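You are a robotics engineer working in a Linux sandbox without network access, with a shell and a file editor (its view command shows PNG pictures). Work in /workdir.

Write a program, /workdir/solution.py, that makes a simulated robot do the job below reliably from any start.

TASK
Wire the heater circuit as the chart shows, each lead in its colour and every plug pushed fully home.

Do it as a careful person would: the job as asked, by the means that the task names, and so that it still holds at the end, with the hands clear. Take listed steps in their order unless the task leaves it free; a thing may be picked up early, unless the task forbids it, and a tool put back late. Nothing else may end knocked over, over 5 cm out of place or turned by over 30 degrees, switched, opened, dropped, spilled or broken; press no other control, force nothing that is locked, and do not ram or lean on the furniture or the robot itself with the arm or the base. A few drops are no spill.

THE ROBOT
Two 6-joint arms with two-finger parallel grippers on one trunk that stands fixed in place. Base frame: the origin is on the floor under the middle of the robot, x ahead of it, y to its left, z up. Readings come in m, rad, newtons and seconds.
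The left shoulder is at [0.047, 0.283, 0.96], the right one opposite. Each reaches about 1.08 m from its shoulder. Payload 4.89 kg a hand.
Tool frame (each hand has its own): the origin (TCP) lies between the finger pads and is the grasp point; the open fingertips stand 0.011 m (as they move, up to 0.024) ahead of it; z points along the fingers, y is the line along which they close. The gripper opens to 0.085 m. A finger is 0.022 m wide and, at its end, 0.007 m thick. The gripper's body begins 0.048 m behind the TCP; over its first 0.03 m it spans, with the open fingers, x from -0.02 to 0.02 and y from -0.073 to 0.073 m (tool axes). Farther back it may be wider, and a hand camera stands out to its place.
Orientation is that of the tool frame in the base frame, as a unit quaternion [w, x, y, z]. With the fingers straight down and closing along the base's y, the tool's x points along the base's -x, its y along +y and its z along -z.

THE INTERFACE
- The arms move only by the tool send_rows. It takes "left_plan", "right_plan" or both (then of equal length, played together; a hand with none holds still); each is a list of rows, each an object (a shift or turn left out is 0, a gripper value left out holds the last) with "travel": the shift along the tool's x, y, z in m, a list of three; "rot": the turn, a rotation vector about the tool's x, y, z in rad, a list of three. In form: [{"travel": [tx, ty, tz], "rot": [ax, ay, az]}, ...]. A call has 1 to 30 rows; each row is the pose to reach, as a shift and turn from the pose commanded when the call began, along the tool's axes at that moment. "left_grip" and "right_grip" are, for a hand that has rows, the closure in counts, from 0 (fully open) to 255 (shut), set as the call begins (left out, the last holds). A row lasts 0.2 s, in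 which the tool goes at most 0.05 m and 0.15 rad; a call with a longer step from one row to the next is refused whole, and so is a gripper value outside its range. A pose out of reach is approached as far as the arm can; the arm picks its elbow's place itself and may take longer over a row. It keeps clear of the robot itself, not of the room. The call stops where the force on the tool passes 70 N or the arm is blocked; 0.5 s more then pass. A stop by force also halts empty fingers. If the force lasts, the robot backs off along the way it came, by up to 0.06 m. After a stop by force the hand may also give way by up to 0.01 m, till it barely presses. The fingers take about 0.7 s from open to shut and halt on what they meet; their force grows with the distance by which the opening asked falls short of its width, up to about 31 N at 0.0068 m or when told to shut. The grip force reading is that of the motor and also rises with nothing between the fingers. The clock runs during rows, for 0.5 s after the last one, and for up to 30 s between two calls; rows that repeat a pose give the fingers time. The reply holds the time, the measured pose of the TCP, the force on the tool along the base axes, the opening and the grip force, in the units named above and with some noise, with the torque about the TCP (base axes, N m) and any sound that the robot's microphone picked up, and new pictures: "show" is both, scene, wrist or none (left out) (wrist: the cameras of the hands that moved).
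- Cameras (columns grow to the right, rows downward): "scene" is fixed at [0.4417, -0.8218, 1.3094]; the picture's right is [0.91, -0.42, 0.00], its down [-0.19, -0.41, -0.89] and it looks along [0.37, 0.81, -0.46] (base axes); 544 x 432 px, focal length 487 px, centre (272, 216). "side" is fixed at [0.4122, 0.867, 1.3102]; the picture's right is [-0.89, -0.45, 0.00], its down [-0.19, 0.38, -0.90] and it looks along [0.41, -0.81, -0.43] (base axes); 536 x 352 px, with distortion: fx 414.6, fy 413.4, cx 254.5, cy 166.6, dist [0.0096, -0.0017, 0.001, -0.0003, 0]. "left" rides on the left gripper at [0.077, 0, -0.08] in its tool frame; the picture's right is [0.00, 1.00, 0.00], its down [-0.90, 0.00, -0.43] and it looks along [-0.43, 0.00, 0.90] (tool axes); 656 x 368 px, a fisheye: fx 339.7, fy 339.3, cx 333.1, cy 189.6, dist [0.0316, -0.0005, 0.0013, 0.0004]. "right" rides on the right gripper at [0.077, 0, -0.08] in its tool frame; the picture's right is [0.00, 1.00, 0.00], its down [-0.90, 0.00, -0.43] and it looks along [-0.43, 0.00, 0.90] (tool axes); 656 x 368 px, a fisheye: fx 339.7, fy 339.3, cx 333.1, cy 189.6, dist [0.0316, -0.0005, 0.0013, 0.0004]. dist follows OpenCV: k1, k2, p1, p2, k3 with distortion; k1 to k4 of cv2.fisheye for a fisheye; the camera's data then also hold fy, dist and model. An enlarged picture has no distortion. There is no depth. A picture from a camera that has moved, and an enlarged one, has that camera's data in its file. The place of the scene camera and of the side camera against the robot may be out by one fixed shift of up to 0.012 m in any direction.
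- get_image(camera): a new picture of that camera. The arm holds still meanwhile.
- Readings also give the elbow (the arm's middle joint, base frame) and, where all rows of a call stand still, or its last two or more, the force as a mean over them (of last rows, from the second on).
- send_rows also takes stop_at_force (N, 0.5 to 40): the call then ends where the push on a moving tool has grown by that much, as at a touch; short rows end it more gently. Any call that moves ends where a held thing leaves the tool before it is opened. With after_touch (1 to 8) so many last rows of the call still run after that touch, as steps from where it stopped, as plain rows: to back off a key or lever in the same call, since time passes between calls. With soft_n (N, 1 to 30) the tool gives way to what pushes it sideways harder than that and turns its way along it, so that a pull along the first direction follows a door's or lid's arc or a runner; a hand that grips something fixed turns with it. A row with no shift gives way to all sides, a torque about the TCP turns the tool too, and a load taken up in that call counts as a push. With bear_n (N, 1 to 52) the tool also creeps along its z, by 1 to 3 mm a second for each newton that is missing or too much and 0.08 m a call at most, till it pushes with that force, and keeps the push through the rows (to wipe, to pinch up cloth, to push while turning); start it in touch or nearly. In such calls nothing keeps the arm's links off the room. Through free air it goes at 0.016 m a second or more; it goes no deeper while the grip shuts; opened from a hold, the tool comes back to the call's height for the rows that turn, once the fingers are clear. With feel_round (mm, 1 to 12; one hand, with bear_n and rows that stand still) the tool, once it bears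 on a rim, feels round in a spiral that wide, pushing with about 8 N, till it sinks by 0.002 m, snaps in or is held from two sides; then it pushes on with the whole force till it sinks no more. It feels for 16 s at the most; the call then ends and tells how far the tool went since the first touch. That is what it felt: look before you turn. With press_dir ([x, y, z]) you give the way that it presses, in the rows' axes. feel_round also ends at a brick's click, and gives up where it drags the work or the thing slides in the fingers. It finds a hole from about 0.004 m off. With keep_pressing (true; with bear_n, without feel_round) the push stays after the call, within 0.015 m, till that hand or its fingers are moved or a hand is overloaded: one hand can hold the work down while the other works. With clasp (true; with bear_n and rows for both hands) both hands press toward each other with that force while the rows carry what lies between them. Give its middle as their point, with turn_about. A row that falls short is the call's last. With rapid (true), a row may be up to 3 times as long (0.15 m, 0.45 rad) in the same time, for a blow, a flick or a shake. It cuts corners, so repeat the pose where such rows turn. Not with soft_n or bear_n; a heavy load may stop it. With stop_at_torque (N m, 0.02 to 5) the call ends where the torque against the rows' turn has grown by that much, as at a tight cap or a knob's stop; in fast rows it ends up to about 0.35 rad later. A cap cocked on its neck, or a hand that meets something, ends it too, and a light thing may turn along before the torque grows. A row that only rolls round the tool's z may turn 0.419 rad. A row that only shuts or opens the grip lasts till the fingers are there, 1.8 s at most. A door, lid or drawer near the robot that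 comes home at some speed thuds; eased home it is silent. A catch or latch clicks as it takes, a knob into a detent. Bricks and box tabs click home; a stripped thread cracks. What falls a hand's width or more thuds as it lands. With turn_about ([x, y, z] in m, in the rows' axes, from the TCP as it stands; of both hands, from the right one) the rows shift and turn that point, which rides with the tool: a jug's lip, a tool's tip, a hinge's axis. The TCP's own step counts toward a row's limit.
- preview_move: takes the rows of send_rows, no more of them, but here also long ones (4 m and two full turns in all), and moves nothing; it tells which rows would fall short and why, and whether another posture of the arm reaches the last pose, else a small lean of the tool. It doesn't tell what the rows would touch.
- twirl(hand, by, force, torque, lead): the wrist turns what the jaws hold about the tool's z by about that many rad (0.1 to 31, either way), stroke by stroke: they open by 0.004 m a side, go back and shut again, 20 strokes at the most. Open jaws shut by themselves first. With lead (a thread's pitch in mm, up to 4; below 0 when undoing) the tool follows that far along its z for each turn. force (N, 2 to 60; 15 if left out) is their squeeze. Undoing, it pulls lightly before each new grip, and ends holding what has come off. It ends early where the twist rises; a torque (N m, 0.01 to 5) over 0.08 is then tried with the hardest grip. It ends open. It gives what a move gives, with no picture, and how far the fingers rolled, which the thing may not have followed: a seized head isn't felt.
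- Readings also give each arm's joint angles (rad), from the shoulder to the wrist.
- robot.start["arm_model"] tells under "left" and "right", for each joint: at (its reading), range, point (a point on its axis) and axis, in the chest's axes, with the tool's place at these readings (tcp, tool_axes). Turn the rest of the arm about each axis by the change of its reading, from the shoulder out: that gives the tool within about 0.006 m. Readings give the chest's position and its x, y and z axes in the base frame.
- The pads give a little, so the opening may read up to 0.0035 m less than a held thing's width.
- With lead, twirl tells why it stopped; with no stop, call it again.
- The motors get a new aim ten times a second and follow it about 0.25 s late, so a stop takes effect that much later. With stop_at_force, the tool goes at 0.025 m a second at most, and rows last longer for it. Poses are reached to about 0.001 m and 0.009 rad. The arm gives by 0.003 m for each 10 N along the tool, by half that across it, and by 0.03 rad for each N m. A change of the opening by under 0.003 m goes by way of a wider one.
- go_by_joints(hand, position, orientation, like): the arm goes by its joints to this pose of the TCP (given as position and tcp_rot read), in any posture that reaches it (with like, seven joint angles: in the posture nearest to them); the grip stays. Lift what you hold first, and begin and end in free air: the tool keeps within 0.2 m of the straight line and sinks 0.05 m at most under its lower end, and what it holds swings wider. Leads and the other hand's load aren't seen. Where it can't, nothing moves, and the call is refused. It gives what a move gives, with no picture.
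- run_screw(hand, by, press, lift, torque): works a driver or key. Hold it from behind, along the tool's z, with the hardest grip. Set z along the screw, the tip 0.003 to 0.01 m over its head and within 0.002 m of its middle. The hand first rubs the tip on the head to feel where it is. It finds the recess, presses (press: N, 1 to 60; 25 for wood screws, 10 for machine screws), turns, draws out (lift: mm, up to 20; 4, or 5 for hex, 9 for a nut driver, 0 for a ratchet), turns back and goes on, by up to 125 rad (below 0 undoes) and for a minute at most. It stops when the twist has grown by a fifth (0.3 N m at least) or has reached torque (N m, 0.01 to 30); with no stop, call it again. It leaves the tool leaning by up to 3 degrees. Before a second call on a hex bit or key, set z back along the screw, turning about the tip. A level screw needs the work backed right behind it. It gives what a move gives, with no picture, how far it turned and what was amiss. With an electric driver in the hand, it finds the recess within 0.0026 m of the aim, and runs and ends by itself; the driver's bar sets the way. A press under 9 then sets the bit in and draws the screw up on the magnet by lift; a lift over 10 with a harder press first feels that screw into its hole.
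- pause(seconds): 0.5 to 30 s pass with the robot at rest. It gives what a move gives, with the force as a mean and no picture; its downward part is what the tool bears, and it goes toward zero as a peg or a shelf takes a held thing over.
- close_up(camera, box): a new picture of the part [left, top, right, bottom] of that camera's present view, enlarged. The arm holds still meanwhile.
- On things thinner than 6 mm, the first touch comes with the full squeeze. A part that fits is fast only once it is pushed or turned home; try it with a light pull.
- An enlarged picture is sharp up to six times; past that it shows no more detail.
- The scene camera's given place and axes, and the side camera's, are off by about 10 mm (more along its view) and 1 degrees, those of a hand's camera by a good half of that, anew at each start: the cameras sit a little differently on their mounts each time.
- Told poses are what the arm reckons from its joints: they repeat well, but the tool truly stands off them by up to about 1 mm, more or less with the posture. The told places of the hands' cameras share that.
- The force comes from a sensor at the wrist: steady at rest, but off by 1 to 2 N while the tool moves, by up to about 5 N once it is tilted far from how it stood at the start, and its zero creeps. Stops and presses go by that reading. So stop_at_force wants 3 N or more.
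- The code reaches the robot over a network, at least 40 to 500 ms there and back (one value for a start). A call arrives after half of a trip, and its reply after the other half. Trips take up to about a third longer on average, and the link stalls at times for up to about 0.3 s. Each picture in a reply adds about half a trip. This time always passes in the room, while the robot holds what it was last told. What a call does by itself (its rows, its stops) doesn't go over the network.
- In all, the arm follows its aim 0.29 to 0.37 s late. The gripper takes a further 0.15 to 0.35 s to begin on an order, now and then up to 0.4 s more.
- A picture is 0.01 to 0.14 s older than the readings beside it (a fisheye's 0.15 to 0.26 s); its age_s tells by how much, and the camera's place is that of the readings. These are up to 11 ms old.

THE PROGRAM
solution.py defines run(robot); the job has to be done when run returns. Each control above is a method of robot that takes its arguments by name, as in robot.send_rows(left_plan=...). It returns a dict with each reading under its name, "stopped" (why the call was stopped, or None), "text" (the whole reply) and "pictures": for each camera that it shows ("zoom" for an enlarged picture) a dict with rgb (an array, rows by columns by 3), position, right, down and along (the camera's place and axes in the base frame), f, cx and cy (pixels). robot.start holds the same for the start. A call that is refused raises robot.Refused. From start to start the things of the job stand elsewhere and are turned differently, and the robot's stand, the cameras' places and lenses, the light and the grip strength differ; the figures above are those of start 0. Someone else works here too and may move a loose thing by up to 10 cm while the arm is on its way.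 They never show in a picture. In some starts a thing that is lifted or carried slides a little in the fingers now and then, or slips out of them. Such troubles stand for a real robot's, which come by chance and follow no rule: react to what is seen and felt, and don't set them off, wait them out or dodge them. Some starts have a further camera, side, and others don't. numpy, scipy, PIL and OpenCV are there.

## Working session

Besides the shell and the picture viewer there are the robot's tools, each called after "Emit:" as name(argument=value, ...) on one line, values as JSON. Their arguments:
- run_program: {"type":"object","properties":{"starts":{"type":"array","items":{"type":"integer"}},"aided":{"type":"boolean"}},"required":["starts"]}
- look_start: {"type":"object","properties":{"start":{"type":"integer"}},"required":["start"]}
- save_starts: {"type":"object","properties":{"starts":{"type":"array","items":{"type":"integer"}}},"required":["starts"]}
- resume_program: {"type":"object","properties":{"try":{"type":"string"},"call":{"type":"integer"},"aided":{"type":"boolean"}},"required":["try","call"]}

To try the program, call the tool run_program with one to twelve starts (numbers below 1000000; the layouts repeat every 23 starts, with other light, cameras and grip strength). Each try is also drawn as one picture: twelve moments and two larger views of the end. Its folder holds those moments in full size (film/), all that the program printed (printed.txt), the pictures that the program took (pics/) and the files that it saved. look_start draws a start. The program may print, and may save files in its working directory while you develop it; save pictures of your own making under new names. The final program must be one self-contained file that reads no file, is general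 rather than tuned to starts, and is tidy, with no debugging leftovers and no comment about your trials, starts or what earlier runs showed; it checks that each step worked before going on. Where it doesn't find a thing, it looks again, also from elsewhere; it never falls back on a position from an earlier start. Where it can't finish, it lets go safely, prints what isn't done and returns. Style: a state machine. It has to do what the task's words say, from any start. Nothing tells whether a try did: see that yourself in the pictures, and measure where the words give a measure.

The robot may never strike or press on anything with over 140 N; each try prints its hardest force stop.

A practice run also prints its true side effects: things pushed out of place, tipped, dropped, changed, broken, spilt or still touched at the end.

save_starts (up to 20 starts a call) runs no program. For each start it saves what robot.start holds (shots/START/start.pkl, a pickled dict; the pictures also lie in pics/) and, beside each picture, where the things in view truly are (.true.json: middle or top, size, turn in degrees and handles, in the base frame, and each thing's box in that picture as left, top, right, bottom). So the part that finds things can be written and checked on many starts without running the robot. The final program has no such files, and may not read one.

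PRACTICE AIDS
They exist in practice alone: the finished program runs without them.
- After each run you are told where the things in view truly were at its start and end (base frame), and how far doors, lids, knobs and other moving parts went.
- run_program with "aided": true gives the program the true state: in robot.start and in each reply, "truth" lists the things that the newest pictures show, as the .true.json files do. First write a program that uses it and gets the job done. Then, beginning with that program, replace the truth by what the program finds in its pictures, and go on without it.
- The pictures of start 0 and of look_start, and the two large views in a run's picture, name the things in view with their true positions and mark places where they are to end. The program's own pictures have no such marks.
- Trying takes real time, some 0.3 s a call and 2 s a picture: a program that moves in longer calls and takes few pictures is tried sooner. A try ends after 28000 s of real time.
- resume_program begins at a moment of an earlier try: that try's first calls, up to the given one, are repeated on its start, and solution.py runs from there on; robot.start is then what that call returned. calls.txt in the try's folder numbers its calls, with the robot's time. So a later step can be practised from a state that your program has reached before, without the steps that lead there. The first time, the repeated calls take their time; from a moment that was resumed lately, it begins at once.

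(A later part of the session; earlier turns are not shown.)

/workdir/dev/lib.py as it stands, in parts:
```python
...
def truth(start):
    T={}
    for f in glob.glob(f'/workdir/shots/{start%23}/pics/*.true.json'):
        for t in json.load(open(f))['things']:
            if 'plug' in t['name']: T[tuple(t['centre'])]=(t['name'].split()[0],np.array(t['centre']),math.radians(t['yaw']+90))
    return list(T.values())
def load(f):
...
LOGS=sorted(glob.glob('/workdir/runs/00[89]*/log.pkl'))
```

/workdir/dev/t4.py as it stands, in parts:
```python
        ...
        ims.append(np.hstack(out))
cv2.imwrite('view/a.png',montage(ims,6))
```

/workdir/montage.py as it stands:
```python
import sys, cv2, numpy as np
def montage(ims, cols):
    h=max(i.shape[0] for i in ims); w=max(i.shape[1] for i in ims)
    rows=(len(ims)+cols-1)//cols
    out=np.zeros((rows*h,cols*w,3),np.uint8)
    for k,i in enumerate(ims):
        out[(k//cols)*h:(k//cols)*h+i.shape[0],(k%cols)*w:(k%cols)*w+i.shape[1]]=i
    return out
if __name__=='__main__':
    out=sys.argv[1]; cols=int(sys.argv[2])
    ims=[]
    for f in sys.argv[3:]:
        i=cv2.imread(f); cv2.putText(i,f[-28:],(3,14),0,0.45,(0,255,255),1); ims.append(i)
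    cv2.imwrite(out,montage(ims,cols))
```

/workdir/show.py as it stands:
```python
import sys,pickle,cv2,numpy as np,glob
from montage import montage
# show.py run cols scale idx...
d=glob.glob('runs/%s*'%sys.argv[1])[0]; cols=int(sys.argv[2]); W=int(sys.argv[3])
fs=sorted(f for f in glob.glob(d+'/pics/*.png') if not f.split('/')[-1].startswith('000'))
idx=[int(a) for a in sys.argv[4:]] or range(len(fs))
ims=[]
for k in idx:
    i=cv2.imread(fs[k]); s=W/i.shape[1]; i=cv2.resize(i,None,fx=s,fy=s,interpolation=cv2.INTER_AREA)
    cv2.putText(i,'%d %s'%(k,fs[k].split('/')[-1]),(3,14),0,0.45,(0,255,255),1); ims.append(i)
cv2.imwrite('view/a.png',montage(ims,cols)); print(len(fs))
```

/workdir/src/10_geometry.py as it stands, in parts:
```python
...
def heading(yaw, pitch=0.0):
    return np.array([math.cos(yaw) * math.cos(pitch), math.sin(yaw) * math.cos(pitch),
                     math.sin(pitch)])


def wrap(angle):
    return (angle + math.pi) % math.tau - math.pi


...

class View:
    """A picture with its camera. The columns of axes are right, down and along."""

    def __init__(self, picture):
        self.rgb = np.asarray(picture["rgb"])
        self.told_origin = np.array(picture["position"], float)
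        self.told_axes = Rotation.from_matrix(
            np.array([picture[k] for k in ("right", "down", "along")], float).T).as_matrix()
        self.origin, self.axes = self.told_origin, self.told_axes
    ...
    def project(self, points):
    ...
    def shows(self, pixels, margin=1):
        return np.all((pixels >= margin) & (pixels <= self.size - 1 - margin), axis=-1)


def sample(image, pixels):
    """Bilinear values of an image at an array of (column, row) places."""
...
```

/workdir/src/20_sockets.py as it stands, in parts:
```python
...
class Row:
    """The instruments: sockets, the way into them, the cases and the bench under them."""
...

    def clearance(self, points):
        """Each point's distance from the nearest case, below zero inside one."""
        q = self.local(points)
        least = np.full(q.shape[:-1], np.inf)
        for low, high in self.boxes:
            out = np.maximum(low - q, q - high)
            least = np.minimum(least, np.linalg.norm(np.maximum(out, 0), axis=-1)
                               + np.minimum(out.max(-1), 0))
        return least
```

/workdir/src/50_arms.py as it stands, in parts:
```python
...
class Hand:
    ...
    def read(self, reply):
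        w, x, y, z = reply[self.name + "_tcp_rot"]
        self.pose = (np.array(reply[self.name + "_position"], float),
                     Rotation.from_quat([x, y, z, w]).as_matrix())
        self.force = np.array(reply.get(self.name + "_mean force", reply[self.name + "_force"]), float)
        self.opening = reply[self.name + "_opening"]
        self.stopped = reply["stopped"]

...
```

```bash
cd /workdir; cat runs/010*/printed.txt | cut -c1-220; python3 show.py 010 3 400
```

```text
(0, 0) 17.2 [0.8106, 0.1702, 0.8054] [-3.13, -1.31, 0.08] [-3.0, -2.0, -0.5] None
(0.001, 0) 23.1 [0.8105, 0.1703, 0.8057] [-3.01, -2.89, -0.46] [-3.1, -3.0, -0.3] None
(0.002, 0) 29.1 [0.8061, 0.1726, 0.8059] [-18.59, 1.9, 2.49] [-18.5, 2.0, 2.5] None
(0.003, 0) 35.2 [0.8056, 0.1731, 0.8053] [-18.36, 1.37, 2.45] [-18.7, 1.5, 2.5] None
(0, 0.001) 41.2 [0.8107, 0.1699, 0.8057] [-2.58, -1.86, -2.22] [-2.8, -1.9, -2.3] None
(0, 0.002) 47.2 [0.81, 0.1701, 0.8057] [-3.07, -1.9, -3.45] [-3.1, -1.8, -3.3] None
(0, 0.003) 53.1 [0.8103, 0.17, 0.8061] [-3.08, -2.04, -4.11] [-3.0, -2.3, -4.0] None
(0, -0.002) 59.2 [0.8107, 0.17, 0.8053] [-3.62, -1.4, 3.63] [-3.7, -1.3, 3.5] None
(-0.002, 0) 65.2 [0.8106, 0.1695, 0.8054] [-3.0, 2.62, 0.19] [-3.3, 2.4, 0.4] None
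(0, -0.003) 71.1 [0.8059, 0.1703, 0.803] [-18.37, 1.62, 2.56] [-18.5, 1.6, 2.5] None
in 77.2 [0.8104, 0.1701, 0.8056] [-2.64, -1.87, 0.02] [-2.8, -1.9, 0.0] None
home 80.0 [0.823, 0.1699, 0.8058] [-16.81, -0.71, 2.36] [-17.5, -0.6, 2.5] None
rest 81.6 [0.8228, 0.17, 0.8056] [-3.12, -2.18, -0.14] [-2.8, -1.9, -0.2] None
('touch', 0, 175, 0.0264) 91.8 [0.6998, 0.4599, 0.764] [0.29, 0.17, 0.0] [0.1, 0.1, 0.8] stopped in row 12 (left hand): the force on the tool changed by as much as was asked; the commanded pose now lies on the row's line
  then 93.2 [0.6998, 0.4599, 0.764] [-0.35, 0.29, 0.39] [-0.3, 0.2, 0.6] None
('touch', 0, 255, 0.0) 101.0 [0.6998, 0.4596, 0.7641] [0.18, 0.37, -0.21] [0.2, 0.3, 0.7] stopped in row 12 (left hand): the force on the tool changed by as much as was asked; the commanded pose now lies on the row's lin
  then 102.4 [0.6998, 0.4596, 0.7641] [-0.04, -0.02, 0.15] [-0.1, 0.1, 0.0] None
('touch', 0.17, 175, 0.0267) 110.0 [0.6996, 0.4599, 0.7655] [-0.02, 0.41, -0.15] [0.3, 0.5, 0.7] stopped in row 10 (left hand): the force on the tool changed by as much as was asked; the commanded pose now lies on the ro
  then 111.4 [0.6996, 0.4599, 0.7655] [0.12, 0.47, 0.23] [0.1, 0.4, 0.3] None
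('touch', 0.35, 175, 0.0267) 118.1 [0.7007, 0.4602, 0.7663] [-0.2, 0.61, -0.05] [-0.5, 0.7, 1.0] stopped in row 9 (left hand): the force on the tool changed by as much as was asked; the commanded pose now lies on the row
  then 119.5 [0.7007, 0.4602, 0.7663] [-0.69, 0.77, 0.62] [-0.8, 0.6, 0.5] None
('touch', 0, 0, 0.0852) 129.5 [0.7, 0.46, 0.751] [0.17, 0.17, -0.25] [-0.3, 0.2, 1.5] stopped in row 24 (left hand): the force on the tool changed by as much as was asked; the commanded pose now lies on the row's line, a
  then 130.9 [0.7, 0.46, 0.7511] [-0.16, 0.33, 0.51] [-0.1, 0.5, 0.3] None
3
```

```bash
cd /workdir
cat > dev/t5.py <<'E'
exec(open('dev/lib.py').read())
S={c:[] for c in COLOURS}
for f in LOGS:
    L=load(f); r=L['row']; T=truth(L['start'])
    for h,v,pose in L['survey']:
        x,y=np.meshgrid(np.linspace(-.2,-.04,20),np.linspace(-.5,.5,60))
        uv=v.project(r.middle+np.stack([x,y,0*x-0.045],-1)).reshape(-1,2)
        tab=np.median(sample(v.rgb,uv[v.shows(uv)]),0)
        for c,p,yaw in T:
            q=p+heading(yaw)*np.linspace(-.01,.005,5)[:,None]; uv=v.project(q)
            if v.shows(uv,5).all() and uv[:,1].max()<225 and abs(p[1]-v.origin[1])<0.25: S[c].append(np.r_[np.median(sample(v.rgb,uv),0)/tab,tab])
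for c in S:
    a=np.array(S[c]); print(c,len(a)); print(np.percentile(a,[3,20,50,80,97],axis=0).round(2))
E
python3 dev/t5.py
```

```text
red 106
[[  1.19   0.3    0.3  120.45 132.6  115.3 ]
 [  1.36   0.38   0.36 130.   145.   131.  ]
 [  1.43   0.41   0.4  153.5  169.   150.  ]
 [  1.5    0.45   0.45 168.   183.   167.  ]
 [  1.57   0.54   0.55 187.   206.95 195.2 ]]
black 70
[[  0.35   0.3    0.33 123.14 138.14 123.07]
 [  0.4    0.35   0.38 134.6  153.8  135.8 ]
 [  0.43   0.37   0.41 151.   168.   151.  ]
 [  0.48   0.41   0.45 165.4  183.   164.  ]
 [  0.53   0.46   0.5  186.79 206.72 192.44]]
yellow 35
[[  1.39   1.01   0.31 127.08 144.   123.12]
 [  1.48   1.13   0.35 138.   158.   142.8 ]
 [  1.56   1.2    0.41 151.   171.   154.  ]
 [  1.65   1.24   0.48 161.   179.2  162.6 ]
 [  1.78   1.3    0.55 175.   199.   184.96]]
blue 73
[[  0.34   0.47   0.94 127.   143.   124.16]
 [  0.4    0.57   1.14 136.   154.4  137.6 ]
 [  0.44   0.62   1.22 148.   169.   150.  ]
 [  0.47   0.66   1.27 158.   178.   161.  ]
 [  0.52   0.69   1.32 175.   198.68 183.56]]
```

```bash
cd /workdir; cat > src/30_survey.py <<'E'
# ---------------------------------------------------------------- survey of the leads

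CELL = 0.002
LEVELS = np.arange(-0.018, 0.060, 0.004)
PLUG_LEVEL = int(np.abs(LEVELS - BARREL_RADIUS).argmin())
CABLE_LENGTH = {"red": 0.255, "black": 0.385, "yellow": 0.255, "blue": 0.255}


@dataclass(eq=False)
class Plug:
    """A plug: its middle, the way its pin points, and its cable as far as it was traced."""
    colour: str
    middle: np.ndarray
    yaw: float
    pitch: float = 0.0
    score: float = 1.0
    socket: int = None
    mate: "Plug" = None
    cable: np.ndarray = None

    @property
    def axis(self):
        return heading(self.yaw, self.pitch)

    def at(self, along):
        return self.middle + along * self.axis


def bench_colour(view, row):
    x, y = np.meshgrid(np.linspace(-0.24, -0.02, 40), np.linspace(-0.56, 0.56, 120))
    pixels = view.project(row.place(x, y, 0.0)).reshape(-1, 2)
    seen = sample(view.rgb, pixels[view.shows(pixels)]).astype(float)
    green = seen[(seen[:, 1] > seen[:, 0]) & (seen[:, 1] > 0.9 * seen[:, 2])]
    if len(green) < 10:
        green = view.rgb.reshape(-1, 3)
    return np.percentile(green, 60, axis=0)


def colour_shares(view, bench):
    """How much of each lead colour every pixel holds, from 0 (bare bench) to 1."""
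    image = cv2.GaussianBlur(view.rgb.astype(np.float32), (0, 0), 0.6)
    r, g, b = cv2.split(image / bench.astype(np.float32))
    high = np.maximum(np.maximum(r, g), b)
    width = int(view.focal[0] * 0.11) | 1
    around = cv2.morphologyEx(np.minimum(high, 1), cv2.MORPH_CLOSE, np.ones((width, width), np.uint8))
    shares = {"red": (r - g - 2 * np.maximum(g - b, 0) - 0.15) / 0.7,
              "black": (0.85 - high / np.maximum(around, 0.6) - np.abs(b - g) * 0.5) / 0.35,
              "yellow": (g - b - np.maximum(r - 1.4 * g, 0) - 0.1) / 0.55,
              "blue": (b - np.maximum(g, r) - 0.06) / 0.42}
    return np.clip(cv2.merge([shares[c] for c in COLOURS]), 0, 1)


class Survey:
    """What several pictures together tell of the space over the bench.

    A voxel holds a colour if every picture that sees it well shows that colour there.
    """

    def __init__(self, row, views):
        self.row = row
        self.xs, self.ys = np.arange(-0.42, 0.16, CELL), np.arange(-0.66, 0.66, CELL)
        x, y = np.meshgrid(self.xs, self.ys, indexing="ij")
        ground = row.place(x, y, 0.0)
        sharp = [self.sharpness(view, ground) for view in views]
        enough = 0.22 * np.max(sharp, 0)
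        self.solid = np.ones((len(LEVELS), *x.shape, len(COLOURS)), np.float32)
        most = np.zeros_like(self.solid)
        counts = np.zeros(self.solid.shape[:3], np.uint8)
        flat, green = np.zeros_like(self.solid[0]), np.zeros(x.shape)
        total = np.full(x.shape, 1e-9)
        for view, quality in zip(views, sharp):
            bench = bench_colour(view, row)
            shares = colour_shares(view, bench)
            wide = cv2.dilate(shares, np.ones((3, 3), np.uint8))
            hidden = np.maximum(wide, 0.8 * wide.max(2, keepdims=True))
            for k, height in enumerate(LEVELS):
                pixels = self.pixels(view, height)
                used = (cv2.remap(view.clear, pixels, None, cv2.INTER_NEAREST) > 0) & (quality > enough)
                both = cv2.remap(hidden, pixels, None, cv2.INTER_LINEAR)
                self.solid[k][used] = np.minimum(self.solid[k][used], both[used])
                both = cv2.remap(wide, pixels, None, cv2.INTER_LINEAR)
                most[k][used] = np.maximum(most[k][used], both[used])
                counts[k] += used
                if k == PLUG_LEVEL:
                    weight = quality * used
                    flat += cv2.remap(shares, pixels, None, cv2.INTER_LINEAR) * weight[..., None]
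                    tint = cv2.remap(view.rgb, pixels, None, cv2.INTER_LINEAR) / bench
                    green += weight * (np.ptp(tint, axis=2) < 0.13 * tint.max(2))
                    total += weight
        self.flat = (flat / total[..., None]).astype(np.float32)
        self.on_bench = self.bench_outline(green / total > 0.5)
        self.margin = (ndimage.distance_transform_edt(self.on_bench) * CELL).astype(np.float32)
        self.solid = np.minimum(self.solid, most)
        self.solid[np.ix_(LEVELS < 0)] *= (self.margin < 0.01)[..., None]
        self.solid[np.ix_(LEVELS > 0.008)] *= (counts[LEVELS > 0.008] > 1)[..., None]
        room = row.clearance(ground + 0.01 * UP)
        self.solid *= (room > 0.006)[..., None]
        self.flat *= (room > 0.003)[..., None] & (self.margin > 0)[..., None]
        self.top = self.solid.max(0)
        self.top[(counts[PLUG_LEVEL] == 0) | (self.margin < 0.006)] += 0.3
        self.plugs = []

    def sharpness(self, view, ground):
        """How finely a picture shows each cell; zero where it doesn't, or a case is in the way."""
        ways = ground - view.origin
        pixels = self.pixels(view, BARREL_RADIUS)
        seen = cv2.remap(view.clear, pixels, None, cv2.INTER_NEAREST) > 0
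        cases = np.zeros_like(view.clear)
        for low, high in self.row.boxes:
            low = np.maximum(low, [-1, -1, -SOCKET_HEIGHT])
            corners = self.row.middle + box_points(low, high, 0.02) @ self.row.frame.T
            cv2.fillConvexPoly(cases, cv2.convexHull(view.project(corners).astype(np.int32)), 1)
        seen &= (cv2.remap(cases, pixels, None, cv2.INTER_NEAREST) == 0) | (self.xs < 0)[:, None]
        return seen * (-ways[..., 2] / np.linalg.norm(ways, axis=-1) ** 4)

    def pixels(self, view, height):
        """Where the cells, raised to a height, lie in a picture."""
        shrink = 5
        xs, ys = (v[:len(v) // shrink * shrink].reshape(-1, shrink).mean(1) for v in (self.xs, self.ys))
        coarse = view.project(self.row.place(*np.meshgrid(xs, ys, indexing="ij"), height))
        return cv2.resize(coarse.astype(np.float32), (len(self.ys), len(self.xs)))

    @staticmethod
    def bench_outline(green):
        labels, _ = ndimage.label(ndimage.binary_opening(green, np.ones((5, 5))))
        sizes = np.bincount(labels.ravel())
        sizes[0] = 0
        cells = np.argwhere((sizes > 0.1 * sizes.max())[labels])[:, ::-1].astype(np.int32)
        outline = np.zeros(green.shape, np.uint8)
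        if len(cells):
            cv2.fillConvexPoly(outline, cv2.convexHull(cells), 1)
        return outline > 0

    def cells(self, points):
        """The (column, row) of points in the survey's maps."""
        local = self.row.local(points)
        return np.stack([(local[..., 1] - self.ys[0]) / CELL, (local[..., 0] - self.xs[0]) / CELL], -1)

    def value(self, image, points):
        return sample(np.ascontiguousarray(image), self.cells(points))

    def filled(self, points):
        """How surely each lead colour fills the space at these points."""
        column, line = np.moveaxis(np.rint(self.cells(points)).astype(int), -1, 0)
        level = np.rint((points[..., 2] - self.row.bench - LEVELS[0]) / 0.004).astype(int)
        inside = (level >= 0) & (level < len(LEVELS))
        return self.solid[np.clip(level, 0, len(LEVELS) - 1), np.clip(line, 0, len(self.xs) - 1),
                          np.clip(column, 0, len(self.ys) - 1)] * inside[..., None]

    def find_plugs(self, colour, image, height, least):
        """Plug shapes in a map, the best first: a barrel with a cable at one end only."""
        lines, columns = np.nonzero(cv2.GaussianBlur(image, (0, 0), 1.5) > 0.55)
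        if not len(lines):
            return []
        centres = self.row.place(self.xs[lines], self.ys[columns], height)
        yaws = np.arange(0, math.tau, math.tau / 48)
        scores = []
        for yaw in yaws:
            def strip(start, end, across):
                along = np.arange(start, end + 1e-4, 0.003)[:, None] * heading(yaw)
                offsets = along + across * heading(yaw + math.pi / 2)
                return self.value(image, centres[:, None] + offsets).mean(1)
            barrel = np.minimum(strip(-0.015, 0.009, 0.0035), strip(-0.015, 0.009, -0.0035))
            flanks = strip(-0.015, 0.009, 0.010) + strip(-0.015, 0.009, -0.010)
            neck = strip(-0.036, -0.027, 0.005) + strip(-0.036, -0.027, -0.005)
            scores.append(barrel - 0.2 * flanks - 0.1 * neck - 0.5 * strip(0.018, 0.027, 0)
                          - 0.35 * (1 - strip(-0.031, -0.019, 0)))
        scores = np.array(scores)
        best, plugs = scores.max(0), []
        while best.max() > least:
            k = best.argmax()
            plug = Plug(colour, centres[k], wrap(yaws[scores[:, k].argmax()]), score=float(best[k]))
            plugs.append(plug)
            offsets = centres - plug.middle
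            along = offsets @ plug.axis
            best[(np.abs(along) < 0.032) & (np.linalg.norm(np.cross(offsets, plug.axis), axis=1) < 0.009)] = -1
        return plugs

    def trace(self, plug, others):
        """Follows a plug's cable by a beam search.

        Returns the cost and course of the best way to each other plug, and under None
        those of the best way of the cable's length, wherever it ends.
        """
        image = np.ascontiguousarray(np.minimum(self.top[..., COLOURS.index(plug.colour)], 1))
        stride, length = 0.004, CABLE_LENGTH[plug.colour]
        bends = np.array([0, 0.05, -0.05, 0.12, -0.12, 0.24, -0.24, 0.4, -0.4])
        offsets = np.linspace(-0.002, 0.002, 3)[:, None] * heading(plug.yaw + math.pi / 2)
        places = plug.at(SLEEVE_END) + offsets
        yaws, costs = np.full(3, plug.yaw + math.pi), np.zeros(3)
        history, found = [(places, np.zeros(3, int))], {}

        def course(k):
            points = []
            for spots, parents in reversed(history):
                points.append(spots[k])
                k = parents[k]
            return np.array(points[::-1])

        for step in range(1, int(1.15 * length / stride)):
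            parents = np.repeat(np.arange(len(yaws)), len(bends))
            bend = np.tile(bends, len(yaws))
            yaws = yaws[parents] + bend
            places = places[parents] + stride * np.stack([np.cos(yaws), np.sin(yaws), 0 * yaws], 1)
            costs = costs[parents] + 1 - self.value(image, places) + 6 * bend ** 2
            order = np.argsort(costs)
            keys = np.c_[np.rint(places[order, :2] / 0.003), np.rint(yaws[order] / 0.2)] @ [1e7, 1e3, 1]
            keep = order[np.sort(np.unique(keys, return_index=True)[1])[:400]]
            places, yaws, costs = places[keep], yaws[keep], costs[keep]
            history.append((places, parents[keep]))
            if step == int(0.85 * length / stride):
                found[None] = costs[0], course(0)
            if step * stride < 0.7 * length:
                continue
            for other in others:
                gaps = np.linalg.norm((places - other.at(SLEEVE_END))[:, :2], axis=1)
                ends = costs + gaps / 0.003 + 6 * wrap(yaws - other.yaw) ** 2 \
                    + ((step * stride - length) / 0.02) ** 2
                if ends.min() < found.get(other, (np.inf,))[0]:
                    found[other] = ends.min(), course(ends.argmin())
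        return found

    def raise_course(self, colour, course):
        """Gives each point of a cable's course the height at which its colour fills the space."""
        points = np.repeat(course[:, None], len(LEVELS), 1)
        points[..., 2] = self.row.bench + LEVELS
        costs = 1 - self.filled(points)[..., COLOURS.index(colour)] + 1.5 * np.abs(LEVELS - CABLE_RADIUS)
        climb = ((LEVELS[:, None] - LEVELS) / 0.004) ** 2 * 0.15
        totals, choices = costs[0] + np.abs(self.row.bench + LEVELS - course[0, 2]) / 0.004, []
        for cost in costs[1:]:
            choices.append((totals + climb).argmin(1))
            totals = (totals + climb).min(1) + cost
        levels = [totals.argmin()]
        for choice in reversed(choices):
            levels.append(choice[levels[-1]])
        return points[np.arange(len(course)), levels[::-1]]

    def find_leads(self, wired):
        """Finds the loose plugs and pairs all plugs by their cables; wired maps sockets to colours."""
        for index, colour in enumerate(COLOURS):
            plugs = [Plug(colour, self.row.places[k] - BARREL_FRONT * self.row.inward, self.row.yaw,
                          socket=k) for k, c in wired.items() if c == colour]
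            missing = 2 * sum(c == colour for c, _, _ in CHART) - len(plugs)
            image = np.ascontiguousarray(self.flat[..., index])
            plugs += self.find_plugs(colour, image, BARREL_RADIUS, 0.3)[:missing]
            ways = {p: self.trace(p, [q for q in plugs if q is not p]) for p in plugs}

            def cost(pair):
                return min(ways[pair[0]][pair[1]][0], ways[pair[1]][pair[0]][0], 60)

            pairs = list(itertools.combinations(plugs, 2))
            options = [[p] for p in pairs] if len(plugs) < 4 else \
                [[p, q] for p, q in itertools.combinations(pairs, 2) if not set(p) & set(q)]
            for a, b in min(options, key=lambda o: sum(map(cost, o)), default=[]):
                a.mate, b.mate = b, a
            for plug in plugs:
                traced = plug.mate is not None and ways[plug][plug.mate][0] < ways[plug][None][0] + 25
                plug.cable = self.raise_course(colour, ways[plug][plug.mate if traced else None][1])
                plug.debug = [round(float(w[0]), 1) for w in ways[plug].values()]
            self.plugs += plugs
        return self


E
python3 - <<'E'
p='/workdir/src/20_sockets.py'; s=open(p).read()
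s=s.replace('''    def clearance(self, points):''','''    def place(self, x, y, height):
        """Base coordinates from: the way in from the panels, to the left, up from the bench."""
        return self.middle + np.stack(np.broadcast_arrays(x, y, height - SOCKET_HEIGHT), -1) @ self.frame.T

    def clearance(self, points):''')
open(p,'w').write(s)
p='/workdir/src/10_geometry.py'; s=open(p).read()
s=s.replace('''class View:''','''def box_points(low, high, spacing):
    """A lattice of points that fills a box."""
    ranges = [np.linspace(a, b, math.ceil((b - a) / spacing) + 1) for a, b in zip(low, high)]
    return np.stack(np.meshgrid(*ranges, indexing="ij"), -1).reshape(-1, 3)


class View:''')
open(p,'w').write(s)
E
cat > src/40_gripper.py <<'E'
# ---------------------------------------------------------------- the gripper's shape

FINGER_TIP, FINGER_HALF_WIDTH, FINGER_THICKNESS = 0.024, 0.011, 0.007


def hide_fingers(view, pose):
    """Marks in view.clear what the open fingers leave of the picture."""
    place, axes = pose
    view.clear = np.ones(view.rgb.shape[:2], np.uint8)
    for low, high in (([-0.013, 0.040, -0.035], [0.013, 0.053, 0.009]),
                      ([-0.013, 0.045, -0.035], [0.013, 0.060, 0.002]),
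                      ([-0.021, 0.025, -0.070], [0.021, 0.085, -0.024])):
        for side in (1, -1):
            points = place + box_points(low, high, 0.01) * [1, side, 1] @ axes.T
            cv2.fillConvexPoly(view.clear, cv2.convexHull(view.project(points).astype(np.int32)), 0)
    return view


E
cat >> dev/lib.py <<'E'
BGR={'red':(0,0,255),'black':(255,255,255),'yellow':(0,220,255),'blue':(255,120,0)}
def draw(S,T=None,scale=1.5):
    im=np.zeros((*S.top.shape[:2],3))+S.on_bench[...,None]*np.array([30,50,30])
    for i,c in enumerate(COLOURS): im+=np.clip(S.solid.max(0)[...,i:i+1],0,1)*np.array(BGR[c])*0.7
    im=cv2.resize(np.clip(im,0,255).astype(np.uint8),None,fx=scale,fy=scale)
    px=lambda p: tuple(((S.cells(p)+0.5)*scale).astype(int).tolist())
    for p in S.plugs:
        cv2.arrowedLine(im,px(p.at(-0.017)),px(p.at(0.028)),(255,0,255) if p.socket is None else (0,255,0),1,tipLength=0.3)
        if p.cable is not None:
            for q in p.cable[::2]: cv2.circle(im,px(q),1 if q[2]-S.row.bench>0.008 else 0,(0,255,0),-1)
    return im[::-1,::-1].copy()
E
cat > dev/t6.py <<'E'
exec(open('dev/lib.py').read())
ims=[]
for f in LOGS:
    L=load(f); P=L['places']; r=Row(np.vstack([P['left'][:5],P['right'][5:]])); T=truth(L['start'])
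    t=time.time()
    S=Survey(r,[hide_fingers(v,pose) for h,v,pose in L['survey']]); t1=time.time()
    S.find_leads({})
    print(L['start'],'%.1f %.1f'%(t1-t,time.time()-t1),end=' ')
    for c,p,yaw in T:
        q=min([q for q in S.plugs if q.colour==c],key=lambda q:np.linalg.norm(q.middle-p),default=None)
        if q is None: print('NONE',c); continue
        d=q.middle-p; print('%s(%.0f,%.0f,%.0f|%.2f|%s)'%(c[:3],d@heading(yaw)*1e3,d@heading(yaw+1.57)*1e3,math.degrees(wrap(q.yaw-yaw)),q.score,','.join('%.0f'%x for x in q.debug)),end=' ')
    print()
    im=draw(S,scale=1.4); cv2.putText(im,str(L['start']),(5,20),0,0.7,(255,255,255)); ims.append(im)
pickle.dump(ims,open('view/ims.pkl','wb'))
cv2.imwrite('view/a.png',montage([ims[i] for i in (3,7,9,10,11,13)],2))
E
python3 dev/t6.py
```

```text
11 1.6 0.6 red(5,2,3|0.63|128,92,48,38) red(5,1,3|0.65|162,126,48,36) red(3,0,2|0.76|20,116,150,14) red(1,1,2|0.77|20,81,114,14) bla(47,26,-161|0.84|195,50) bla(114,66,-167|0.84|166,24) yel(-2,-2,-4|0.81|26,21) yel(0,-2,-4|0.86|25,20) blu(1,-0,2|0.78|38,30) blu(-2,-1,3|0.79|38,29) 
17 1.5 0.6 red(4,-0,-3|0.80|18,62,79,14) red(-1,-1,-3|0.81|18,63,97,11) red(0,-1,-3|0.78|54,61,63,18) red(4,-1,4|0.73|55,77,38,31) bla(67,3,167|0.81|164,36) bla(52,107,175|0.82|188,53) yel(4,-0,3|0.70|41,30) yel(0,-1,3|0.76|41,31) blu(1,-1,1|0.71|31,24) blu(1,-1,1|0.81|31,24) 
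1 1.6 0.6 red(1,2,-2|0.71|90,125,40,32) red(2,1,-2|0.77|124,159,41,30) red(2,1,4|0.79|35,112,149,26) red(2,1,4|0.77|35,76,112,27) bla(88,-11,-179|0.87|202,45) bla(116,50,-171|0.83|149,46) yel(-1,-1,-2|0.89|26,20) yel(-1,0,-2|0.88|27,22) blu(1,1,1|0.83|31,24) blu(1,1,2|0.87|31,24) 
10 1.5 0.6 red(4,1,-2|0.72|124,89,33,26) red(2,1,5|0.73|157,121,34,25) red(0,-0,-4|0.80|18,129,159,11) red(-1,-0,-4|0.81|19,95,123,12) bla(65,-26,176|0.85|188,42) bla(37,-125,168|0.91|208,55) yel(-5,-0,0|0.88|26,21) yel(-1,1,0|0.86|26,22) blu(0,0,0|0.78|27,23) blu(-1,0,0|0.80|27,20) 
13 1.5 0.6 red(3,1,-1|0.85|31,68,88,24) red(3,0,-1|0.88|94,31,122,23) red(2,-0,-2|0.85|96,131,33,25) red(3,-1,-2|0.80|83,33,110,27) bla(115,-141,161|0.86|184,53) bla(46,-107,168|0.81|163,47) yel(1,-1,-2|0.86|26,20) yel(-0,-1,-2|0.84|26,21) blu(-2,-0,0|0.82|12,9) blu(-2,-1,0|0.92|12,8) 
14 1.4 0.6 red(-2,-2,-2|0.71|35,63,96,29) red(-1,-1,-2|0.81|97,130,35,26) red(-3,-2,0|0.79|98,35,133,27) red(-1,-1,0|0.78|63,34,100,28) bla(48,36,-176|0.85|191,45) bla(73,-58,176|0.85|212,57) yel(2,2,-1|0.83|36,28) yel(1,1,-1|0.83|37,29) blu(-1,0,0|0.72|33,26) blu(3,-0,0|0.74|34,26) 
16 1.6 0.6 red(1,2,4|0.82|33,96,129,26) red(-0,2,4|0.83|33,130,165,24) red(1,0,-2|0.80|141,177,37,29) red(-2,-1,-2|0.69|110,144,37,30) bla(81,9,-168|0.88|171,51) bla(80,240,-168|0.88|171,51) yel(0,1,2|0.82|25,20) yel(1,-0,1|0.87|25,20) blu(0,1,-2|0.77|15,11) blu(0,-0,-1|0.91|14,10) 
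19 1.5 0.6 red(0,2,3|0.83|37,96,133,30) red(1,1,3|0.82|37,131,168,27) red(2,1,3|0.78|170,133,38,29) red(1,1,3|0.78|132,95,38,30) bla(113,0,-174|0.85|184,51) bla(136,14,-174|0.81|194,48) yel(1,0,-1|0.90|25,18) yel(4,0,-1|0.90|24,19) blu(4,0,2|0.78|31,25) blu(2,-0,-5|0.81|30,22) 
2 1.4 0.6 red(-0,2,3|0.68|42,122,147,34) red(4,1,3|0.77|156,42,181,32) red(-0,-1,0|0.74|144,177,38,30) red(2,-0,2|0.61|117,38,153,33) bla(65,-83,-179|0.83|182,57) bla(96,-52,-176|0.94|206,57) yel(-5,-0,1|0.76|21,17) yel(-3,1,1|0.86|22,13) blu(-0,0,-2|0.78|32,28) blu(-2,0,-1|0.85|32,24) 
21 1.5 0.6 red(-2,1,5|0.75|50,47,46,18) red(-3,-0,-2|0.84|34,60,64,16) red(-3,1,-4|0.83|21,43,78,14) red(-1,2,2|0.85|37,22,43,15) bla(61,-39,176|0.83|187,55) bla(56,63,176|0.89|184,52) yel(1,0,0|0.86|22,15) yel(1,0,1|0.81|21,15) blu(-2,1,0|0.81|33,26) blu(1,1,0|0.77|33,27) 
3 1.5 0.6 red(2,0,-1|0.79|52,18,46,10) red(1,1,-1|0.78|18,51,76,12) red(2,0,0|0.79|59,42,48,23) red(-1,0,0|0.71|54,53,59,28) bla(192,112,172|0.86|173,42) bla(163,9,-9|0.86|106,44) yel(-1,0,-0|0.79|44,34) yel(2,-0,-0|0.68|44,35) blu(2,1,1|0.79|35,30) blu(0,0,1|0.75|35,27) 
4 1.6 0.6 red(-0,0,6|0.72|41,101,131,33) red(1,-1,-1|0.81|135,41,166,31) red(-2,-0,1|0.78|133,167,42,32) red(-0,-1,1|0.64|103,41,139,33) bla(185,-61,161|0.87|188,47) bla(123,-22,162|0.82|151,45) yel(-1,1,-1|0.84|36,29) yel(2,0,-1|0.85|36,28) blu(-0,1,2|0.72|25,18) blu(-1,1,-4|0.70|24,18) 
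7 1.5 0.6 red(1,3,4|0.77|80,45,24,18) red(-1,3,4|0.81|115,79,24,16) red(-1,3,-1|0.82|28,80,117,22) red(-0,2,-1|0.85|27,42,79,22) bla(82,-200,-175|0.84|201,46) bla(0,-1,-2|0.77|99,9) yel(-2,-2,-1|0.90|23,18) yel(-1,-2,-1|0.90|23,19) blu(-1,-0,2|0.84|14,9) blu(-2,-1,-0|0.86|14,11) 
8 1.5 0.6 red(-0,-1,2|0.85|8,44,72,4) red(-5,-1,2|0.86|71,8,105,6) red(-1,-1,2|0.85|83,118,32,24) red(3,-1,2|0.77|55,32,86,26) bla(170,-74,149|0.88|203,48) bla(-3,1,-1|0.82|93,6) yel(-4,0,-1|0.85|20,17) yel(-1,-0,-1|0.92|20,16) blu(-0,2,3|0.72|22,15) blu(-2,2,-2|0.67|21,16) 
```

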